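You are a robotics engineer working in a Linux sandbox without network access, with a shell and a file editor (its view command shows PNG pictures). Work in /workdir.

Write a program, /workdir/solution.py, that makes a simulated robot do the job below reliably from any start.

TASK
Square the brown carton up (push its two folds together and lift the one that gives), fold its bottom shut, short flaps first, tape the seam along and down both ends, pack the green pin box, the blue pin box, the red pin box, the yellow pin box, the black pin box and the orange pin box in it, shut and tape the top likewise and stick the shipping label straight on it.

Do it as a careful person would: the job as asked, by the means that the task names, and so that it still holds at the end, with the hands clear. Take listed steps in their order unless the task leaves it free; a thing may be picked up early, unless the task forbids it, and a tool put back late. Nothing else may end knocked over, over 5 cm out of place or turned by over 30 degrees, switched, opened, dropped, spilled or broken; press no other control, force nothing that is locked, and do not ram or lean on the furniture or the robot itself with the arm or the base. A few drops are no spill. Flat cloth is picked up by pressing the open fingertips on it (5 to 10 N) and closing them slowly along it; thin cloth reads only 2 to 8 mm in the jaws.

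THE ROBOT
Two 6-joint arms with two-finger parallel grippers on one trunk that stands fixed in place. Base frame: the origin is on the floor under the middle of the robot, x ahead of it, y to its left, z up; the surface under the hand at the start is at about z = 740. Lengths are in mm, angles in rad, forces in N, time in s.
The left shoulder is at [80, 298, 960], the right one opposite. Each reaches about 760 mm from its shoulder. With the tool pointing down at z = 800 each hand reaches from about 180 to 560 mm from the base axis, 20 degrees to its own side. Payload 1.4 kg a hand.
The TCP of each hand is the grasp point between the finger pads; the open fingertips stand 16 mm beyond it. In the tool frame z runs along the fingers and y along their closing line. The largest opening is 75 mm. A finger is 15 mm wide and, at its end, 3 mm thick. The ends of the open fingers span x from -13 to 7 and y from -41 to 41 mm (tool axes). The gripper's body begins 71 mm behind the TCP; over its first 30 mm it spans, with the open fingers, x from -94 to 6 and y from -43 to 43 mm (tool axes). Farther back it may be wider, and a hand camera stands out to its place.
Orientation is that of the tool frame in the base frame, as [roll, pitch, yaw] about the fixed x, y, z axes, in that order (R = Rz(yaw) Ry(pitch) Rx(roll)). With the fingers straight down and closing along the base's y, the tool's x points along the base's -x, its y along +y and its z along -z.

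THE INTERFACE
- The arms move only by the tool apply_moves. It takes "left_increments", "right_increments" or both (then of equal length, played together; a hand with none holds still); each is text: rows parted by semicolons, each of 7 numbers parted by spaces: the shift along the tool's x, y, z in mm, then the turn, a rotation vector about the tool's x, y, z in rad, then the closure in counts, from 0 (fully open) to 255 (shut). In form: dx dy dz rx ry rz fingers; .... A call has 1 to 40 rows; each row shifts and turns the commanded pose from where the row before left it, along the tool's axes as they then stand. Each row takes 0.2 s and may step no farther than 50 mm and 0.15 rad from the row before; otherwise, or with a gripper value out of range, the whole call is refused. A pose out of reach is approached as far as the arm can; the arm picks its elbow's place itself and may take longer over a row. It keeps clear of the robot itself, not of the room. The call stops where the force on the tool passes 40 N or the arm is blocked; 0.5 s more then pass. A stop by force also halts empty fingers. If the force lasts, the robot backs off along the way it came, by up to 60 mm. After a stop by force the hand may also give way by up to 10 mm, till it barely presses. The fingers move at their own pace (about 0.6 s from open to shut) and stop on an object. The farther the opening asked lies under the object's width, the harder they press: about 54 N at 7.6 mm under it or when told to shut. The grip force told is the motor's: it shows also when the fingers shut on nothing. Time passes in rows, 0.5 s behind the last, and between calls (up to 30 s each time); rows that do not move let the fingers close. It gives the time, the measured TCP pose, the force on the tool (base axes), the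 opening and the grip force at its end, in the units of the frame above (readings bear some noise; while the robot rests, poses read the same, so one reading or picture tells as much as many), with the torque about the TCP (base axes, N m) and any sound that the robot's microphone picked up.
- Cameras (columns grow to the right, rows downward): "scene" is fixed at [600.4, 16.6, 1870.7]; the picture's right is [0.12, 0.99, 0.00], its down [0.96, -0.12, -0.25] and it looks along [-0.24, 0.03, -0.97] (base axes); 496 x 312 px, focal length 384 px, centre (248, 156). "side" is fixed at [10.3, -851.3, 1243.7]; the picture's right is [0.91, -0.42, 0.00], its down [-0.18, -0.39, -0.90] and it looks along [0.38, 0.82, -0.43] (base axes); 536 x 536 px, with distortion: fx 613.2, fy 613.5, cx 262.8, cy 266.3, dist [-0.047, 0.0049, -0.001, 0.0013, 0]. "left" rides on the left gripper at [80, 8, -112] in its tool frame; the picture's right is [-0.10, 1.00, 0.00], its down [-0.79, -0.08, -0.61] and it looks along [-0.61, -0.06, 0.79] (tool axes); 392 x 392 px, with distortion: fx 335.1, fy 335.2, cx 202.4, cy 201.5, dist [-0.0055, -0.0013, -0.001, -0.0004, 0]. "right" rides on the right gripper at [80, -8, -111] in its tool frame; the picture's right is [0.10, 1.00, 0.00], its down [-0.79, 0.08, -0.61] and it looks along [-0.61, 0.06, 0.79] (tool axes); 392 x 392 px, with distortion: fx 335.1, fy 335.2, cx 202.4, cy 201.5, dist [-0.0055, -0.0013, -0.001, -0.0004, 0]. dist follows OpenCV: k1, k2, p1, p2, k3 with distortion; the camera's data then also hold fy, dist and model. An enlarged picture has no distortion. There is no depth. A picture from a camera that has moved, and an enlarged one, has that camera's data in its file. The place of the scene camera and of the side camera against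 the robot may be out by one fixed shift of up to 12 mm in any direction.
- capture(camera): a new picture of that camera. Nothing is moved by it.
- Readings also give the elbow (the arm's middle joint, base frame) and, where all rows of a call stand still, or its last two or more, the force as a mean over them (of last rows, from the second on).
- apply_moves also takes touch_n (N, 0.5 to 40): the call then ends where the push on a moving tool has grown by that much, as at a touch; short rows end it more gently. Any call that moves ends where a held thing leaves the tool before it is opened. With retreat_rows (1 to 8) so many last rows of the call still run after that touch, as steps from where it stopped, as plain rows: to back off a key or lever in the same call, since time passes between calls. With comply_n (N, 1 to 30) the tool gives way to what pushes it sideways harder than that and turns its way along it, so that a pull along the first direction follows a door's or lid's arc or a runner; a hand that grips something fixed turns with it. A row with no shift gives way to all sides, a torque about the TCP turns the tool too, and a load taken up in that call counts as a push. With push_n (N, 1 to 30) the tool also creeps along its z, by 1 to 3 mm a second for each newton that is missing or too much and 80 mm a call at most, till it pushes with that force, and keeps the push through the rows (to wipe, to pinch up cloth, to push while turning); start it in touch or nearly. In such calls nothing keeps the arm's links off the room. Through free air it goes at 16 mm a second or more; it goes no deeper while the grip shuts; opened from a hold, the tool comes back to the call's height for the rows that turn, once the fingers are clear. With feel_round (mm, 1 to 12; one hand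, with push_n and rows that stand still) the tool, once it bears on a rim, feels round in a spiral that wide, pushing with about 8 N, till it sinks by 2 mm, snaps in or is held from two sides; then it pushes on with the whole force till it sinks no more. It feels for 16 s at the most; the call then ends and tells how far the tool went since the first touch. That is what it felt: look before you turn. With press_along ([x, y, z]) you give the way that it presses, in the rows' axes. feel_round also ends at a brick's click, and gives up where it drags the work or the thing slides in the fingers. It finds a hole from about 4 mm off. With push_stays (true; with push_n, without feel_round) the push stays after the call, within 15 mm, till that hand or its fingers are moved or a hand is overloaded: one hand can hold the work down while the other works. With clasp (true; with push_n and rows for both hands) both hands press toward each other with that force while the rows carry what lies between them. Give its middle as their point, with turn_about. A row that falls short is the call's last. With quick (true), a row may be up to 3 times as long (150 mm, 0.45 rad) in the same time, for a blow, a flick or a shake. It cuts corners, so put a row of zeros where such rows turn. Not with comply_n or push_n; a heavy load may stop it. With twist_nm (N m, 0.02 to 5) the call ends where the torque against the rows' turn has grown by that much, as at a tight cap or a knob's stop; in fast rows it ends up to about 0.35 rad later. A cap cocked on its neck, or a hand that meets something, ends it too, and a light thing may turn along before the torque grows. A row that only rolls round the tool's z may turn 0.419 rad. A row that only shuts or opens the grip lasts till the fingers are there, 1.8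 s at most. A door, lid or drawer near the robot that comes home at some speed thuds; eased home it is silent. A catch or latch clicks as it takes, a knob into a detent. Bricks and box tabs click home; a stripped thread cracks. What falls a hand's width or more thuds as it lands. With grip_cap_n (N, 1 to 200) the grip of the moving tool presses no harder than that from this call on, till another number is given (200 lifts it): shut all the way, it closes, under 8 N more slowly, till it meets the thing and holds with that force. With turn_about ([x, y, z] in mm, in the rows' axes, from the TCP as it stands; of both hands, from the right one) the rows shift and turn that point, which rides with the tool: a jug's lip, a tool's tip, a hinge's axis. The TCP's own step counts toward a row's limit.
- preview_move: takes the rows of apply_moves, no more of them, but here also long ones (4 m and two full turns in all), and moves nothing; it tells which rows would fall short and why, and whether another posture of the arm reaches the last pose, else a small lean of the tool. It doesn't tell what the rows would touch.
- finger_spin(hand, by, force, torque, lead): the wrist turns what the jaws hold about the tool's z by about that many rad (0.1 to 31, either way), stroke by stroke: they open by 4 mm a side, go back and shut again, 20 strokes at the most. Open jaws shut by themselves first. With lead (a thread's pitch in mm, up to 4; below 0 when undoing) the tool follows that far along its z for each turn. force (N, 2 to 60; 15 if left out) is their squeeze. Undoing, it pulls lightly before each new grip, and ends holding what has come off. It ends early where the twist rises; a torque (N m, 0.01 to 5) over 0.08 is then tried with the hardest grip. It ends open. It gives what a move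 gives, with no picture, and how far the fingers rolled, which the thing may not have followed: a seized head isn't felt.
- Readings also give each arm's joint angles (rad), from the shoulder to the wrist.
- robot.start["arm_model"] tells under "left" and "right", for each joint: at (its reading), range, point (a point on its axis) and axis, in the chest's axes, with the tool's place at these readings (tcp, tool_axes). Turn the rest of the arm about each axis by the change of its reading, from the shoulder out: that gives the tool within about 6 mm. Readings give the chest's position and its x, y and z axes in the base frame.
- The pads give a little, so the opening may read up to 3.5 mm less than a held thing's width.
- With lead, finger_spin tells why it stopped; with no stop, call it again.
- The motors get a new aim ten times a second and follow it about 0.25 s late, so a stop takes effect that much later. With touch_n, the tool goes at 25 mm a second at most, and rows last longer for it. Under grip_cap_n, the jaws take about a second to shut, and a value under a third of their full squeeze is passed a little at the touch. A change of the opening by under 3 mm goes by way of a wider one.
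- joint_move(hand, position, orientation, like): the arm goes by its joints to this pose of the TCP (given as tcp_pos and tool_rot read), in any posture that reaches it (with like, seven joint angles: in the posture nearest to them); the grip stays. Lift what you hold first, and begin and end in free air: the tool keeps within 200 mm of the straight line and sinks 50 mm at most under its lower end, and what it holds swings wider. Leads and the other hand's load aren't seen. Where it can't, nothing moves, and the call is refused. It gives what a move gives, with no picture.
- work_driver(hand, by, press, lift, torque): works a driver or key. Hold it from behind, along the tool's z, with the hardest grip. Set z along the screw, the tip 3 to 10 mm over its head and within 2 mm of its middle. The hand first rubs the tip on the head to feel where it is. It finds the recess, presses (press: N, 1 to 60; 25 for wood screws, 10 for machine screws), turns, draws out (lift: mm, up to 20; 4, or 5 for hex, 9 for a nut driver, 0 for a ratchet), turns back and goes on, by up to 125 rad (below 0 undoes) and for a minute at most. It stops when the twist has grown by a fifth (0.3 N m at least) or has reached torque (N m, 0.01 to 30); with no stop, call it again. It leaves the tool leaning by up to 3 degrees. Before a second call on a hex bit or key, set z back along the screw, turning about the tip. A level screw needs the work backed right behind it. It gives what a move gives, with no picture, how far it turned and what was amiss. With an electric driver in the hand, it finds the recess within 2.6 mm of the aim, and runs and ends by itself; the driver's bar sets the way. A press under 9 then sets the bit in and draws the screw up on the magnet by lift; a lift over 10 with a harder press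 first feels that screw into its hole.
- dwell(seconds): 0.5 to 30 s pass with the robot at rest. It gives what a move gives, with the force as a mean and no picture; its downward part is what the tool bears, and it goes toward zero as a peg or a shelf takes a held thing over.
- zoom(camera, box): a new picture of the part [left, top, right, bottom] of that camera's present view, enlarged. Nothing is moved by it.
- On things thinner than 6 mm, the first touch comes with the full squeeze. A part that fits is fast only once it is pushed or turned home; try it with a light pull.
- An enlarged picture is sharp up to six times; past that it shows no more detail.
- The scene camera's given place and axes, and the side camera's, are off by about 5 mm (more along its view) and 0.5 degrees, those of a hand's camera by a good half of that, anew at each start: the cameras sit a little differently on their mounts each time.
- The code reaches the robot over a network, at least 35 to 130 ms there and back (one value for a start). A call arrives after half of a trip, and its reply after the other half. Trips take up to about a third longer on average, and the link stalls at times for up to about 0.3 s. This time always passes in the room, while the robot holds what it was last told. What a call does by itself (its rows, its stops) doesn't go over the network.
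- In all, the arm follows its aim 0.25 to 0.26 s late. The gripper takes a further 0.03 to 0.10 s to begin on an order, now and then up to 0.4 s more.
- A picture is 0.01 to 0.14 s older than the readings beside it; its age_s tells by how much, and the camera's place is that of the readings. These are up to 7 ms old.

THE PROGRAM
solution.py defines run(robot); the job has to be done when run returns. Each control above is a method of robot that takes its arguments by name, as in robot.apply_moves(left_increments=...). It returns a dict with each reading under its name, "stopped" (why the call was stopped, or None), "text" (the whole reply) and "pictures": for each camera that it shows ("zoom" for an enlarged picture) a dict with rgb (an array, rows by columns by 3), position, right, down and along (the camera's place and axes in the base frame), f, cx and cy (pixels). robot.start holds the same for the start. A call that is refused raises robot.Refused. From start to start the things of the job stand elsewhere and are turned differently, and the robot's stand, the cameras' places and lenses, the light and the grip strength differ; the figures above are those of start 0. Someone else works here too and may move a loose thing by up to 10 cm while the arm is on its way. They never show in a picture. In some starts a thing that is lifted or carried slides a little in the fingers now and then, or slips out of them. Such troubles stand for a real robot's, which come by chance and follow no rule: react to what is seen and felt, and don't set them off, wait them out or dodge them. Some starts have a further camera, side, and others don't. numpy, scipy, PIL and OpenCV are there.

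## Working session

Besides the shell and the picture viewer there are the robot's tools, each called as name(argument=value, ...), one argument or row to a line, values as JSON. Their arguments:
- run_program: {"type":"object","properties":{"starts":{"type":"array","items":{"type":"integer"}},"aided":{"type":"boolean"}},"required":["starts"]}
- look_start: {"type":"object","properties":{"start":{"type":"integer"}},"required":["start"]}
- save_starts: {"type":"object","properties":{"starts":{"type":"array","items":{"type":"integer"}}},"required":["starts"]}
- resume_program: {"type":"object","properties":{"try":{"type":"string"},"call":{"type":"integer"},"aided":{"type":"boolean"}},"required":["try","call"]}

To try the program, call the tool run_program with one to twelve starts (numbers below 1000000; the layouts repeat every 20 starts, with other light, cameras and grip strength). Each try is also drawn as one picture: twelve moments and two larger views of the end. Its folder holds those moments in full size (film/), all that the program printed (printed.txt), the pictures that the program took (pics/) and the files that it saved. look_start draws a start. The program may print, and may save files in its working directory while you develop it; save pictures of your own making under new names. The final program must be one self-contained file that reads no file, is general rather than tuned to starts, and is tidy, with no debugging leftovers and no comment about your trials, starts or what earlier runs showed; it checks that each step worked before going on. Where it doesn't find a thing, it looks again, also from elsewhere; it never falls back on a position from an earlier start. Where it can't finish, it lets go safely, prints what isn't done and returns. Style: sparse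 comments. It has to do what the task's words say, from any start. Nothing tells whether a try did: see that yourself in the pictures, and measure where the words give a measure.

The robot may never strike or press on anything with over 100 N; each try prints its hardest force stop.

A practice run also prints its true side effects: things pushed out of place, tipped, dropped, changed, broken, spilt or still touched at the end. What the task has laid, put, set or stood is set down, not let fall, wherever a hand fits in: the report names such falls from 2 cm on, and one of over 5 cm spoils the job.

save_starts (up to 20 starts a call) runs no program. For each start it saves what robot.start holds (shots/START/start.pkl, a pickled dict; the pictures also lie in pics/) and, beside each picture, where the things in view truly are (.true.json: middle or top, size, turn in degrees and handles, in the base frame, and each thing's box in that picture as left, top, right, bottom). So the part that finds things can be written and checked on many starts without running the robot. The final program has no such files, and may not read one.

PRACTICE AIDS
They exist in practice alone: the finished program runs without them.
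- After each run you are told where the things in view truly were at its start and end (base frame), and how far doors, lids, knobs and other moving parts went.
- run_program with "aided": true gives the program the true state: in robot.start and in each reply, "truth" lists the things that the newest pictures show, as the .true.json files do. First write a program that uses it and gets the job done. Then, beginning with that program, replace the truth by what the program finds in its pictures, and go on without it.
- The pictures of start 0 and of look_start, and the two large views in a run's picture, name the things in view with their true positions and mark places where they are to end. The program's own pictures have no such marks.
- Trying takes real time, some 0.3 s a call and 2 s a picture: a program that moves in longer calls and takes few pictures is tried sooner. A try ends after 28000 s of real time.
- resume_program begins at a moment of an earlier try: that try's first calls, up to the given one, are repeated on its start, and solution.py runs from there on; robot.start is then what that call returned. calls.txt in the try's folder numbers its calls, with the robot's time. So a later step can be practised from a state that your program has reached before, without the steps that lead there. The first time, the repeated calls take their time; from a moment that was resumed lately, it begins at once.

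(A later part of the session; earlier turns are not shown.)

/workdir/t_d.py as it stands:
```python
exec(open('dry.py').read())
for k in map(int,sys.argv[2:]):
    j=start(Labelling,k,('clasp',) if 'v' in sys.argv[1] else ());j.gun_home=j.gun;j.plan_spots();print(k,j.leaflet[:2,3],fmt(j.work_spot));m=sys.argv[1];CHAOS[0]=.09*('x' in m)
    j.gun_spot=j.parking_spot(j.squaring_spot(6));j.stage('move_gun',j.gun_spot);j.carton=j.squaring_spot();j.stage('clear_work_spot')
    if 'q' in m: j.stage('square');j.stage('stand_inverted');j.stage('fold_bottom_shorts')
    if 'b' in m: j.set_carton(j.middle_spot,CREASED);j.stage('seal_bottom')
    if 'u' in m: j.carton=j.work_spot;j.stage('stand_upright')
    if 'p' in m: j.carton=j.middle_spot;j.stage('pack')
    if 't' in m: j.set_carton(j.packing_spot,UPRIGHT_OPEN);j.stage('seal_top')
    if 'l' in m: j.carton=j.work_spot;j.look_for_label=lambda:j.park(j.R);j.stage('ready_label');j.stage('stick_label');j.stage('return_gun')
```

```bash
cd /workdir; ls; ls src; wc -l src/*; cat solution.py; cat src/z_run.py; cat build.py
```

```text
all20.sh
build.py
dev.py
dev0.py
dry.py
ed.py
mont.py
old
pics
runs
shots
show.sh
solution.py
src
start0
t_ba.py
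t_ba2.py
t_body.py
t_body2.py
t_body3.py
t_body4.py
t_body5.py
t_cal.py
t_cam.py
t_d.py
t_find.py
t_fit.py
t_g.py
t_kin.py
t_l.py
t_lay.py
t_lay2.py
t_lay20.py
t_p.py
t_pin.py
t_q.py
t_reach.py
t_reach2.py
t_reach3.py
t_reach4.py
t_sv.py
t_views.py
t_w.py
t_x.py
tmp
a_kin.py
b_motion.py
c_vision.py
d_find.py
e_sight.py
f_gun.py
g_carton.py
h_tape.py
i_pack.py
j_label.py
z_run.py
   182 src/a_kin.py
   363 src/b_motion.py
   182 src/c_vision.py
   196 src/d_find.py
   131 src/e_sight.py
   165 src/f_gun.py
   557 src/g_carton.py
   161 src/h_tape.py
   161 src/i_pack.py
   117 src/j_label.py
    22 src/z_run.py
  2237 total
exec(open('/workdir/dev.py').read())
def lab(j):
    j.park(j.L,j.R)
    j.focus=(j.label[:3,3],130)
    sw=j.take_label()
    top=j.carton@pose(None,[-20,-60,9]);j.focus=(top[:3,3]+20*Z,150);log('top',fmt(top))
    j.lay_label(top,sw)
    j.park(j.L,j.R)
    v=j.scene_view(top[:3,3],150);keep(v.rgb,'end');log(tget(j.robot.last,'shipping label'));j.note('final',v)
def run(robot):
    stages(robot,Labelling,['calibrate',lab],pics=('pinched','lying','pressed','freed','wiped'),quiet=('way',))


def run(robot):
    job = Labelling(robot)
    steps = [("look over the table", job.calibrate), ("lay the tape gun ready", job.park_gun),
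             ("make room for the carton", job.clear_work_spot), ("square the carton up", job.square),
             ("stand it bottom up", job.stand_inverted), ("fold the bottom's short flaps", job.fold_bottom_shorts),
             ("shut and tape the bottom", job.seal_bottom), ("stand the carton upright", job.stand_upright),
             ("pack the pin boxes", job.pack), ("shut and tape the top", job.seal_top),
             ("turn the carton for the label", job.ready_label), ("stick the label on", job.stick_label)]
    for k, (_, step) in enumerate(steps):
        try:
            step()
        except (Failed, robot.Refused) as trouble:
            print(f"Stopped: {trouble}. Not done: {'; '.join(name for name, _ in steps[k:])}.")
            job.withdraw(job.R, job.L)
            break
    try:
        job.return_gun()
    except (Failed, robot.Refused) as trouble:
        print(f"Stopped: {trouble}. Not done: put the tape gun back.")
    job.withdraw(job.R, job.L)
import ast,glob,re,sys
s=''.join(open(f).read() for f in sorted(glob.glob('/workdir/src/*.py')))
lines=s.split('\n');drop=set()
for n in ast.walk(ast.parse(s)):
    if isinstance(n,ast.Expr) and isinstance(n.value,ast.Call) and getattr(n.value.func,'attr','')=='note': drop|=set(range(n.lineno-1,n.end_lineno))
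    if isinstance(n,ast.FunctionDef) and n.name=='note': drop|=set(range(n.lineno-1,n.end_lineno+1))
s='\n'.join(l for i,l in enumerate(lines) if i not in drop)
s=re.sub(r'except Failed as trouble:(\n\s+if attempt ==)',r'except Failed:\1',s)
ast.parse(s);open(sys.argv[1] if len(sys.argv)>1 else '/workdir/solution.py','w').write(s);print(len(s.split('\n')),'lines')
```

```bash
cd /workdir; cat dev.py; cat all20.sh
```

```text
# development harness: exec'd by the experiment solution.py
import glob as _g, pickle, time, os, sys, traceback
for _f in sorted(_g.glob('/workdir/src/*.py')): exec(compile(open(_f).read(),_f,'exec'))
from PIL import Image
np.set_printoptions(precision=1,suppress=True,linewidth=200)
_log=open('log.txt','a') if '/runs/' in os.getcwd() else sys.stdout
def log(*a):
    print(*a,file=_log,flush=True)
class Counting:
    def __init__(s,robot,n=0):
        s.r=robot;s.n=n;s.start=robot.start;s.Refused=robot.Refused;s.t=robot.start.get('t',0);s.truth={};s.pics=0;s.note(robot.start)
    def note(s,r):
        s.last=r.get('truth') or []
        for t in s.last: s.truth[t['name']+(str([round(v/60) for v in t['centre']]) if t['name']=='pin box' else '')]=t
    def __getattr__(s,k):
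        f=getattr(s.r,k)
        def g(**kw):
            s.n+=1
            r=f(**kw)
            s.t=r.get('t',s.t)
            if 'truth' in r: s.note(r)
            if r.get('stopped'): log('   STOP',s.n,r['stopped'][:70],r.get('left_force'),r.get('right_force'))
            h=[l for l in r['text'].split('\n') if l.startswith('heard') and set(l[7:].split(', '))!={'rip'}]
            if h: log('   SOUND',s.n,h)
            if 'short by' in r.get('text',''): log('   TEXT',s.n,[l for l in r['text'].split('\n') if 'short by' in l][0][:200])
            return r
        return g
def plain(v):
    if isinstance(v,View): return ('VIEW',{**v.__dict__,'blurred':{}})
    if isinstance(v,list): return [plain(x) for x in v]
    if isinstance(v,dict): return {k:plain(x) for k,x in v.items()}
    return v
def unplain(v):
    if isinstance(v,tuple) and len(v)==2 and isinstance(v[0],str) and v[0]=='VIEW':
        o=View.__new__(View);o.__dict__.update(v[1],blurred={});return o
    if isinstance(v,list): return [unplain(x) for x in v]
    if isinstance(v,dict): return {k:unplain(x) for k,x in v.items()}
    return v
def save(j,name):
    d=plain({k:v for k,v in j.__dict__.items() if k not in('robot','L','R','reply')})
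    pickle.dump((j.robot.n,d,j.L.__dict__,j.R.__dict__,j.robot.truth),open(f'ck_{name}.pkl','wb'));log('CHECKPOINT',name,'call',j.robot.n,'t',j.robot.t)
def load(cls,robot,path):
    n,d,l,r,truth=pickle.load(open('/workdir/runs/'+path+'.pkl','rb'))
    j=cls.__new__(cls);j.carried=None;j.__dict__.update(unplain(d))
    if robot is not None: j.robot=Counting(robot,n);j.reply=robot.start;j.robot.truth=truth
    else: j.truth=truth
    j.L=Arm.__new__(Arm);j.L.__dict__.update(l);j.R=Arm.__new__(Arm);j.R.__dict__.update(r)
    return j
_k=[0]
def keep(rgb,name):
    _k[0]+=1;Image.fromarray(rgb).save(f's{_k[0]:02d}_{name}.png')
def shot(j,name,centre,size=250,cam='side'):
    if cam not in j.cams: cam='scene'
    p=j.cams[cam];c=at(inv(camera_pose(p)),centre);u=p['f']*c[:2]/c[2]+[p['cx'],p['cy']];h=p['f']*size/c[2]
    H,W=p['shape'][:2];hx=h*W/H
    r=j.robot.zoom(camera=cam,box=[int(max(0,u[0]-hx)),int(max(0,u[1]-h)),int(min(W,u[0]+hx)),int(min(H,u[1]+h))])
    keep(r['pictures']['zoom']['rgb'],name+'_'+cam);return r.get('truth')
def cams_of(robot): return {c:{**{k:v for k,v in p.items() if k!='rgb'},'shape':p['rgb'].shape} for c,p in robot.start['pictures'].items()}
def state(j,tag='',arms=None):
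    log(tag,'n',j.robot.n,*[f"| {a.name[0]} now {a.now[:3,3]} aim-now {a.aim[:3,3]-a.now[:3,3]} dr {deg(rotvec(a.aim[:3,:3]@a.now[:3,:3].T))} F {a.force} gap {a.gap}" for a in arms or (j.L,j.R)])
def brief(T):
    s=[]
    for t in T or []:
        n=t['name'].replace('brown carton','C')
        if 'now' in t and (abs(t['now'])<3 or abs(t['now']-90)<4): continue
        if 'now' in t: s.append(f"{''.join(w[0] for w in n.split()[1:])}={t['now']:.0f}" if 'wall' not in n else f"{n.split()[1]}W={t['now']:.0f}")
        elif n in('C','red tape gun'): s.append(f"{n[-3:]}{[int(v) for v in t['centre']]} yaw{t['yaw']:.0f} tilt{t['tilt']}")
    return ' '.join(sorted(s))
def fresh(robot,cls):
    j=cls(Counting(robot));j.cams=cams_of(robot);return j
def tget(T,name):
    return next((t for t in T or [] if t['name']==name or t['name']=='brown carton '+name),None)
def mg(arm,Ts): return np.round([arm.margin(T) for T in Ts],2).tolist()
def look2(j,n,c,size=220):
    T=shot(j,n,vec(*c),size);T2=j.robot.capture(camera='scene').get('truth') or [];T=list({t['name']:t for t in (T or [])+T2}.values());log(n,brief(T));return T
class Fake:
    def __init__(s,k): s.start=pickle.load(open(f'/workdir/shots/{k}/start.pkl','rb'))
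def lay(cls,k):
    j=cls(Fake(k));j.__dict__.update(pickle.load(open(f'/workdir/tmp/lay{k}.pkl','rb')));return j
def plot(j,extra=(),title='',sc=.3):
    im=np.full((int(800*sc),int(1400*sc),3),255,np.uint8)
    px=lambda P:np.int32(np.c_[(750-P[:,1])*sc*1.0-10,(820-P[:,0])*sc])
    def draw(b,c):
        T,h=b;P=at(T,np.array([[sx*h[0],sy*h[1],0] for sx,sy in((1,1),(1,-1),(-1,-1),(-1,1))]));cv2.polylines(im,[px(P)],True,c,1,cv2.LINE_AA)
    draw(block(j.leaflet,-345,135,-590,520,0,0),(180,150,100));draw(PLATFORM,(128,128,128))
    for n,bs in j.blocks.items():
        if n not in('table','wall'):
            for b in bs[n=='leaflet':]: draw(b,(0,0,0))
    for bs,c in extra:
        for b in bs: draw(b,c)
    cv2.putText(im,title,(3,12),0,.4,(0,0,200),1,cv2.LINE_AA);return Image.fromarray(im)
def fmt(v):
    if isinstance(v,np.ndarray) and v.shape==(4,4): return f'<{v[0,3]:.0f},{v[1,3]:.0f},{v[2,3]:.0f}|{deg(yaw_of(v)):.1f}>'
    if isinstance(v,np.ndarray): return '['+' '.join(f'{x:.1f}' for x in v.ravel())+']'
    if isinstance(v,(float,np.floating)): return f'{v:.2f}'
    if isinstance(v,(tuple,list)): return '('+','.join(map(fmt,v))+')'
    return str(v)
def drawn(view,edges,C):
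    im=view.rgb.copy()
    for x0,x1,y0,y1,z,*_ in edges:
        p=(view.pixels(at(C,[[x0,y0,z],[x1,y1,z]]))*8).astype(int)
        for a in p: cv2.circle(im,tuple(map(int,a)),16,(0,0,255),-1,cv2.LINE_AA,3)
    return im
def devcls(cls,pics=(),truths=(),quiet=(),cks=()):
    class Dev(cls):
        def note(s,tag,*a):
            extra=''
            if a and isinstance(a[-1],list) and isinstance(a[-2],View):
                pickle.dump((plain(a[-2]),a[-1],a[-3],s.carton,s.robot.last),open(f'v_{s.robot.n}.pkl','wb'))
                if tag in pics or '*' in pics: keep(drawn(a[-2],a[-1],a[-3]),tag)
                if tag=='locate' and max(a[1])<.3: keep(drawn(a[-2],a[-1],a[-3]),tag)
                a=a[:-2]+('from',s.carton);extra=brief(s.robot.last)
            elif a and isinstance(a[-1],View):
                pickle.dump((plain(a[-1]),s.L.__dict__,s.R.__dict__,getattr(s,'grasp',None),s.boxes,s.robot.last),open(f'h_{tag}_{s.robot.n}.pkl','wb'));a=a[:-1]
            elif tag=='failed':
                T=shot(s,tag,vec(380,0,800),480);keep(s.robot.capture(camera='scene')['pictures']['scene']['rgb'],tag)
                extra=brief(T)+' '+' '.join(f"box{[int(v) for v in t['centre']]}t{t['tilt']}" for t in s.robot.last if t['name']=='pin box')
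            elif tag in pics or ('*' in pics and tag not in quiet):
                c=s.focus if getattr(s,'focus',None) is not None else (at(s.carton,[0,0,110]),260)
                T=shot(s,tag,*c);extra=brief(T)
            elif tag in truths: extra=brief(s.robot.capture(camera='scene').get('truth'))
            elif tag=='flat': extra=brief([t for t in s.robot.last if 'now' not in t])
            if tag in cks: save(s,tag+str(s.robot.n))
            if tag not in quiet: log(f'{s.robot.t:.0f}s #{s.robot.n}',tag,*map(fmt,a),extra)
    return Dev
def stages(robot,cls,names,ck=None,**k):
    """runs stages; ck: 'NNN_start*/ck_x' of this start"""
    D=devcls(cls,**k)
    j=load(D,robot,ck) if ck else fresh(robot,D)
    try:
        for n in names:
            n,*a=n if isinstance(n,tuple) else (n,)
            if callable(n): n(j,*a);n=n.__name__
            else: getattr(j,n)(*a)
            save(j,n+''.join(map(str,a)))
    except Failed as e: log('GAVE UP in',n,e);j.note('failed','end')
    except Exception: log(traceback.format_exc()[-900:])
    return j
#!/bin/bash
# all20.sh MODES [layouts]
cd /workdir; m=$1; shift; L=(${@:-0 1 2 3 4 5 6 7 8 9 10 11 12 13 14 15 16 17 18 19}); A=(); B=()
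for i in ${!L[@]}; do if ((i%2)); then B+=(${L[$i]}); else A+=(${L[$i]}); fi; done
export OMP_NUM_THREADS=1 OPENBLAS_NUM_THREADS=1
python3 t_d.py $m ${A[@]} > tmp/o1 2>&1 & python3 t_d.py $m ${B[@]} > tmp/o2 2>&1; wait; cat tmp/o1 tmp/o2
```

```bash
cd /workdir; cat src/g_carton.py | head -290
```

```text
# Heights over the table: the long flaps' hinge when the carton stands on its open flaps, and when upright.
HINGE_INVERTED, HINGE_UPRIGHT = 177.0, 99.0


def rim_edges(z):
    return oblong(-82, 82, -112, 112, z)


def tube_edges(angle):
    """The opened carton on its long wall, the short walls at this angle."""
    v, z = -160 * math.cos(rad(angle)), 160 * math.sin(rad(angle)) + 8
    return (oblong(-128, 128, v - 111, v + 111, z) + [(u, u, v - 110, v + 110, z) for u in (-48, 48)]
            + [(-128, 128, 112, 112, 5)] * (angle < 70))


def ajar_edges(hinge):
    """The long flaps lean in by any angle."""
    return rim_edges(hinge) + [(u, u, -110, 110, hinge + 80 * math.cos(a), name) for a in rad(np.arange(0, 60, 3))
                               for name, u in (("far", 82 - 80 * math.sin(a)), ("near", 80 * math.sin(a) - 82))]


SQUARED = tube_edges(80)
INVERTED_OPEN, INVERTED_SHUT = rim_edges(256), rim_edges(HINGE_INVERTED + 3)
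CREASED = ([(u, u, -110, 110, 256) for u in (-82, 82)] + [(-80, 80, v, v, 176) for v in (-112, 112)]
           + [(-78, 78, s * v, s * v, z, name) for s, name in ((1, "left"), (-1, "right"))
              for v, z in ((41, 216), (34, 196), (31, 180), (32, 165), (35, 151))])
ON_ITS_SIDE = oblong(-118, 61, -112, 112, 165) + [(-38, -38, -110, 110, 165)]
UPRIGHT_OPEN, UPRIGHT_SHUT = rim_edges(179), rim_edges(HINGE_UPRIGHT + 3)


class Carton(Gun):
    """self.carton lies on the table under the carton's middle, y along its length."""

    def set_carton(self, C, edges):
        e = np.array([edge[:5] for edge in edges])
        self.carton = C
        self.blocks["carton"] = [block(C, e[:, 0].min(), e[:, 1].max(), e[:, 2].min(), e[:, 3].max(), 0, e[:, 4].max())]

    def locate(self, *shapes, busy=None, least=0.27):
        """Finds the carton from the edges of its top, first near where it should be; returns the shape that fits best."""
        self.set_carton(self.carton, shapes[0])
        self.park(*(arm for arm in (self.L, self.R) if arm is not busy))
        middle = at(self.carton, 150 * Z)
        for reach, turn, eye in ((36, 9, None), (120, 36, None), (120, 36, self.R), (120, 36, self.L))[:2 if busy else 4]:
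            view = self.view_from(eye, middle, 330) if eye else self.scene_view(middle, 220 + reach)
            rough = [fit_edges([view], e, self.carton, reach, spread_of(turn, 1.5), 2 + reach / 120)[1] for e in shapes]
            fits = [fit_edges([view], e, C, 5, spread_of(1.5, 0.5), 1.0) for e, C in zip(shapes, rough)]
            k = int(np.argmax([score for score, _ in fits]))
            self.note("locate", k, [f[0] for f in fits], fits[k][1], view, shapes[k])
            if fits[k][0] > least:
                self.set_carton(fits[k][1], shapes[k])
                if eye:
                    self.park(eye)
                return shapes[k]
        raise Failed("the carton was not found as it should stand")

    def look_for_flat(self, reach):
        self.park(self.L, self.R)
        score, self.carton = find_flat([self.scene_view(at(self.carton, [0, -80, 0]), 270 + reach / 2)], self.carton, reach)
        self.note("flat", score, self.carton)
        self.blocks["carton"] = flat_blocks(self.carton)

    def slide_flat(self):
        """Draws the flat carton, with two fingertips pressed on it, to where both folds are free."""
        for slack in (6, 12, 20):
            self.look_for_flat(110)
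            here, there = self.carton, self.squaring_spot(slack)
            if there is here:
                return

            def pressing(option, F, z=9.0):
                return F @ tip([option[1], -80, z], option[2] * X - Z, -X)

            option, _ = best_of(itertools.product((self.R, self.L), (0, 35), (0.2, 0.5, 0.8)), lambda o, floor: self.ease(
                o[0], [pressing(o, F, z) for F in (here, there) for z in (35, 70)], ("arm",), floor))
            arm = option[0]
            arm.fingers = 0
            self.travel({arm: pressing(option, here, 70)})
            self.move({arm: pressing(option, here, 25)})
            self.settle(arm)
            arm.push(-6 * Z)
            self.move({arm: pressing(option, here)}, step=6, rest=1)
            arm.push(3 * unit(there[:3, 3] - here[:3, 3] + 1e-3 * X) - 6 * Z)
            self.move({arm: pressing(option, there)}, step=6, turn=0.03, rest=2)
            arm.push()
            self.move({arm: [pressing(option, there, z) for z in (9, 70)]}, step=20)
            self.carton = there
        self.look_for_flat(60)

    def square(self):
        angles = (80, 62, 54, 46, 38, 30, 22)
        tubes = [tube_edges(a) for a in angles]
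        self.angle = 0

        def step(attempt):
            if self.angle:
                self.angle = angles[tubes.index(self.locate(*tubes, least=0.18))]
                self.to_left_fold()
            else:
                self.slide_flat()
                self.open_flat(*((38, 27), (44, 29), (33, 29), (38, 31))[attempt % 4])
            self.break_in()
            self.locate(SQUARED, least=0.22)

        self.persist(step, 7)

    def to_left_fold(self):
        L = self.L
        L.fingers = 255
        self.travel({L: self.at_left_fold(135, 70)})
        self.move({L: self.at_left_fold(126, 18)})
        self.settle(L)
        self.move({L: [self.at_left_fold(v, self.low) for v in (124, 114)]}, step=5)

    def at_left_fold(self, v, z, tilt=38):
        return self.carton @ tip([20, v, z], vec(0.1, -math.tan(rad(tilt)), -1), -X)

    def open_flat(self, tilt, force):
        """Pushes the folds together and lifts the right one; the left hand stays at its fold."""
        L, R, F = self.L, self.R, self.carton
        v = F[:3, 1]

        def left(y, z):
            return self.at_left_fold(y, z, tilt)

        def right(y, z):
            return F @ tip([15, y, z], vec(0.3, -0.05, -1), -X)

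        def arc(angle):
            a = rad(angle)
            return right(-110 - 162 * math.cos(a) - 3 * math.sin(a), max(160 * math.sin(a) - 8, 0))

        def squeeze(f, angle=0.0):
            a = rad(0.42 * angle)
            L.push(-v * f * math.cos(a))
            R.push(f * (v * math.cos(a) - Z * math.sin(a)), vec(0, 0, 10))

        L.fingers = R.fingers = 255
        self.travel({L: left(126, 70), R: right(-286, 70)})
        self.move({L: left(126, 18), R: right(-286, 18)})
        self.settle(L, R)
        self.move({L: left(126, -3), R: right(-286, -3)}, step=5, rest=2)
        self.low, lift = L.where(F)[2] - 3, R.where(F)[2] + 3
        self.move({L: [left(y, self.low + 3.5) for y in (125, 103)], R: [right(y, lift) for y in (-285, -264)]}, step=5, rest=1)
        ends = L.where(F)[1], R.where(F)[1]
        self.note("met", L.where(F), R.where(F), L.force, R.force)
        need(abs(ends[0] - ends[1] - 381) < 8, "the fingers are not at the carton's folds")
        F = self.carton = shifted(F, (np.mean(ends) + 81) * v)
        for f in (7, 14, 21):
            squeeze(f)
            self.move({L: left(112, self.low), R: right(-272, lift)}, step=3, rest=1)
            span = np.linalg.norm(L.where(F) - R.where(F))
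            need(span > 368, "a finger slipped over the carton's fold")
        self.note("squeezed", self.low, lift, L.where(F), R.where(F), L.force, R.force)
        squeeze(force)
        self.move({L: L.aim, R: [right(-271, lift + 16), right(-270, lift + 30), right(-263, lift + 55)]}, step=3.5)
        self.note("lifted", span - np.linalg.norm(L.where(F) - R.where(F)), L.where(F), R.where(F), L.force, R.force)
        if not self.gave_way(span):
            L.push()
            R.push()
            self.move({L: left(114, self.low), R: right(-274, lift + 8)}, step=8)
            self.move({L: left(128, 8), R: right(-288, lift + 8)})
            raise Failed("the flat carton did not open")
        self.angle = 28
        for angle, f in ((27, 15), (33, 10), (45, 5), (60, 4), (75, 4), (95, 4)):
            squeeze(f, angle)
            self.move({L: L.aim, R: arc(angle)}, step=9)
        self.note("upright", L.where(F), R.where(F))
        shift = L.where(F)[1] - 110
        L.push()
        R.push()
        self.move({L: left(113 + shift, self.low), R: [arc(a) for a in range(90, 19, -10)]}, step=15)
        self.move({R: shifted(R.aim, 25 * (Z - v))})
        self.set_carton(shifted(F, (shift - 2) * v), tube_edges(30))

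    def gave_way(self, span):
        return span - np.linalg.norm(self.L.where(self.carton) - self.R.where(self.carton)) > 4.5

    def break_in(self):
        """Takes the raised fold between the right fingers and bends the creases well past square."""
        L, R, F = self.L, self.R, self.carton
        v, corner, inner = F[:3, 1], vec(0, -22, 2), vec(0, 22, 14)

        def arc(angle, tilt, up=0.0, out=0.0):
            a = rad(angle)
            place = [15, -111 - 160 * math.cos(a) - 3 * math.sin(a) - out, 160 * math.sin(a) + 6 + up]
            return F @ pose(axes(vec(0.2, math.tan(rad(tilt)), -1), -X), place) @ pose(None, -corner)

        R.fingers = counts(44)
        self.travel({R: arc(self.angle, 30, 45, 25)})
        self.settle(R, tolerance=3, tries=1)
        self.move({R: arc(self.angle, 30, -12, 16)}, step=15)
        for angle, up in zip(np.linspace(self.angle, 80, 5), (-12, -7, -3, 0, 0)):
            a, f = rad(0.42 * angle), np.interp(angle, [30, 80], [6, 2])
            L.push(-v * f * math.cos(a))
            R.push(f * (v * math.cos(a) - Z * math.sin(a)), corner)
            self.move({L: self.at_left_fold(112, self.low), R: arc(angle, 30, up)}, step=8)
        L.push()
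        R.push(v - 8 * Z, inner)
        self.move({L: self.at_left_fold(114, self.low), R: arc(86, 22)}, step=4, rest=2)
        self.note("top", L.where(F), R.where(F, corner), R.force)
        self.move({L: [self.at_left_fold(130, 20), self.at_left_fold(175, 90), self.at_left_fold(300, 190, 20)]}, step=25)
        for angle, down in ((100, 8), (115, 6), (130, 3), (140, 1)):
            R.push(v * (angle < 120) - down * Z, inner)
            self.move({R: [arc(angle - less, 22) for less in (10, 5, 0)]}, step=11, rest=2 * (angle == 140))
            self.note("past", angle, R.where(F, corner) - at(inv(F) @ R.aim, corner), R.force)
        bottomed = R.where(F, corner)[2] - at(inv(F) @ R.aim, corner)[2] > 4
        R.push()
        self.move({R: [arc(a, 26, 4) for a in range(140, 69, -10)]}, step=15, rest=1)
        self.move({R: shifted(R.aim, 50 * Z - 40 * v)})
        self.carton = shifted(F, 12 * v)
        need(bottomed, "the carton's fold slipped from the fingers")

    def carry(self, path, rigid, braced=False):
        """Clasps the end walls between the fingertips, at the first frame of a path, and follows the path.

        Unless rigid, the hands may roll on their tips on the way. Braced, the open fingers keep the walls upright."""
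        arms, shares = (self.L, self.R), np.linspace(0, 1, len(path))

        def hand(arm, option, M, out=0.0, up=0.0):
            lean, pitch, roll = rad(option)
            R = ry(-pitch) @ axes(arm.side * Y * math.cos(lean) - Z * math.sin(lean), -X) @ rz(roll)
            return shifted(M @ tip([0, -arm.side * (113 + 2 * braced + out), 0], R[:, 2], R[:, 0]), up * Z)

        def choose(arm, ends, frames, near):
            def worth(option, floor):
                poses = [hand(arm, option, M, *away) for M in ends for away in ((22,), (36, 30))]
                cost = abs(np.subtract(option, near)) @ [0.005, 0.003 * (braced or not rigid), 0.005 * (not braced)]
                ease = self.ease(arm, poses + [hand(arm, option, M) for M in frames], ("arm", "carton"), floor + cost)
                if braced:
                    ease = min(ease, outside(placed(hand(arm, option, path[0]), HAND), self.blocks["carton"]) / 15)
                return ease - cost

            leans, rolls = ((35, 27, 45, 55, 20), (0,)) if rigid else ((68, 60, 50), (0, -25, 25))
            pitches, rolls = (range(35, 91, 5), (90, -90)) if braced else (range(-20, 91, 5), rolls)
            option, ease = best_of(itertools.product(leans, pitches, rolls), worth)
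            self.note("clasp", option, ease)
            return np.array(option)

        self.L.fingers = self.R.fingers = 0 if braced else 255
        if rigid:
            first = last = {arm: choose(arm, [path[0], path[-1]], path, (35, 70, 0)) for arm in arms}
        else:
            first = {arm: choose(arm, path[:1], path[:1], (60, 35, 0)) for arm in arms}
            last = {arm: choose(arm, path[-1:], path[-1:], first[arm]) for arm in arms}

        def hands(k, *away):
            return {arm: hand(arm, first[arm] + shares[k] * (last[arm] - first[arm]), path[k], *away) for arm in arms}

        def press(k, f):
            for arm in arms:
                arm.push(path[k][:3, 1] * arm.side * f + 0.6 * Z * (rigid and f > 0))

        self.travel(hands(0, 36, 30))
        self.move(hands(0, 22))
        self.settle(*arms)
        press(0, 6)
        self.move(hands(0), step=5, rest=2)
        self.note("clasped", *(arm.where(path[0]) for arm in arms))
        if not self.clasping(path[0]):
            press(0, 0)
            self.move(hands(0, 22), step=7)
            raise Failed("the hands did not meet the carton's ends")
        for k in range(1, len(path)):
            press(k, 6)
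            self.move(hands(k), step=14, turn=0.09, rest=2 * (k == len(path) - 1))
        self.note("carried", *(arm.where(path[-1]) for arm in arms))
        press(-1, 0)
        self.move(hands(-1, 22), step=7)
        self.move(hands(-1, 36, 30))

    def clasping(self, M):
        left, right = self.L.where(M)[1], self.R.where(M)[1]
        return abs(left - right - 227) < 13 and abs(left + right) < 24

    def slide_to(self, goal, height):
        self.carry([blend(self.carton, goal, s) @ pose(None, [-15, 0, height]) for s in np.linspace(0, 1, 5)], False)
        self.carton = goal

    def turn_over(self, held_at, clear, rests_at, braced=False):
        """A quarter turn about the length; the end that faced the robot comes on top. Heights are of the clasp."""
        start, spot = self.carton @ pose(None, held_at), self.middle_spot
        up = level(min(spot[0, 3], 340), spot[1, 3], TABLE + clear)
        end = shifted(spot, rests_at * Z) @ pose(ry(math.pi / 2))
        path = [start, shifted(start, 30 * Z), up] + [up @ pose(ry(rad(a))) for a in (30, 60, 90)]
        self.carry(path + [shifted(end, 18 * Z), end], True, braced)
        self.carton = spot
```

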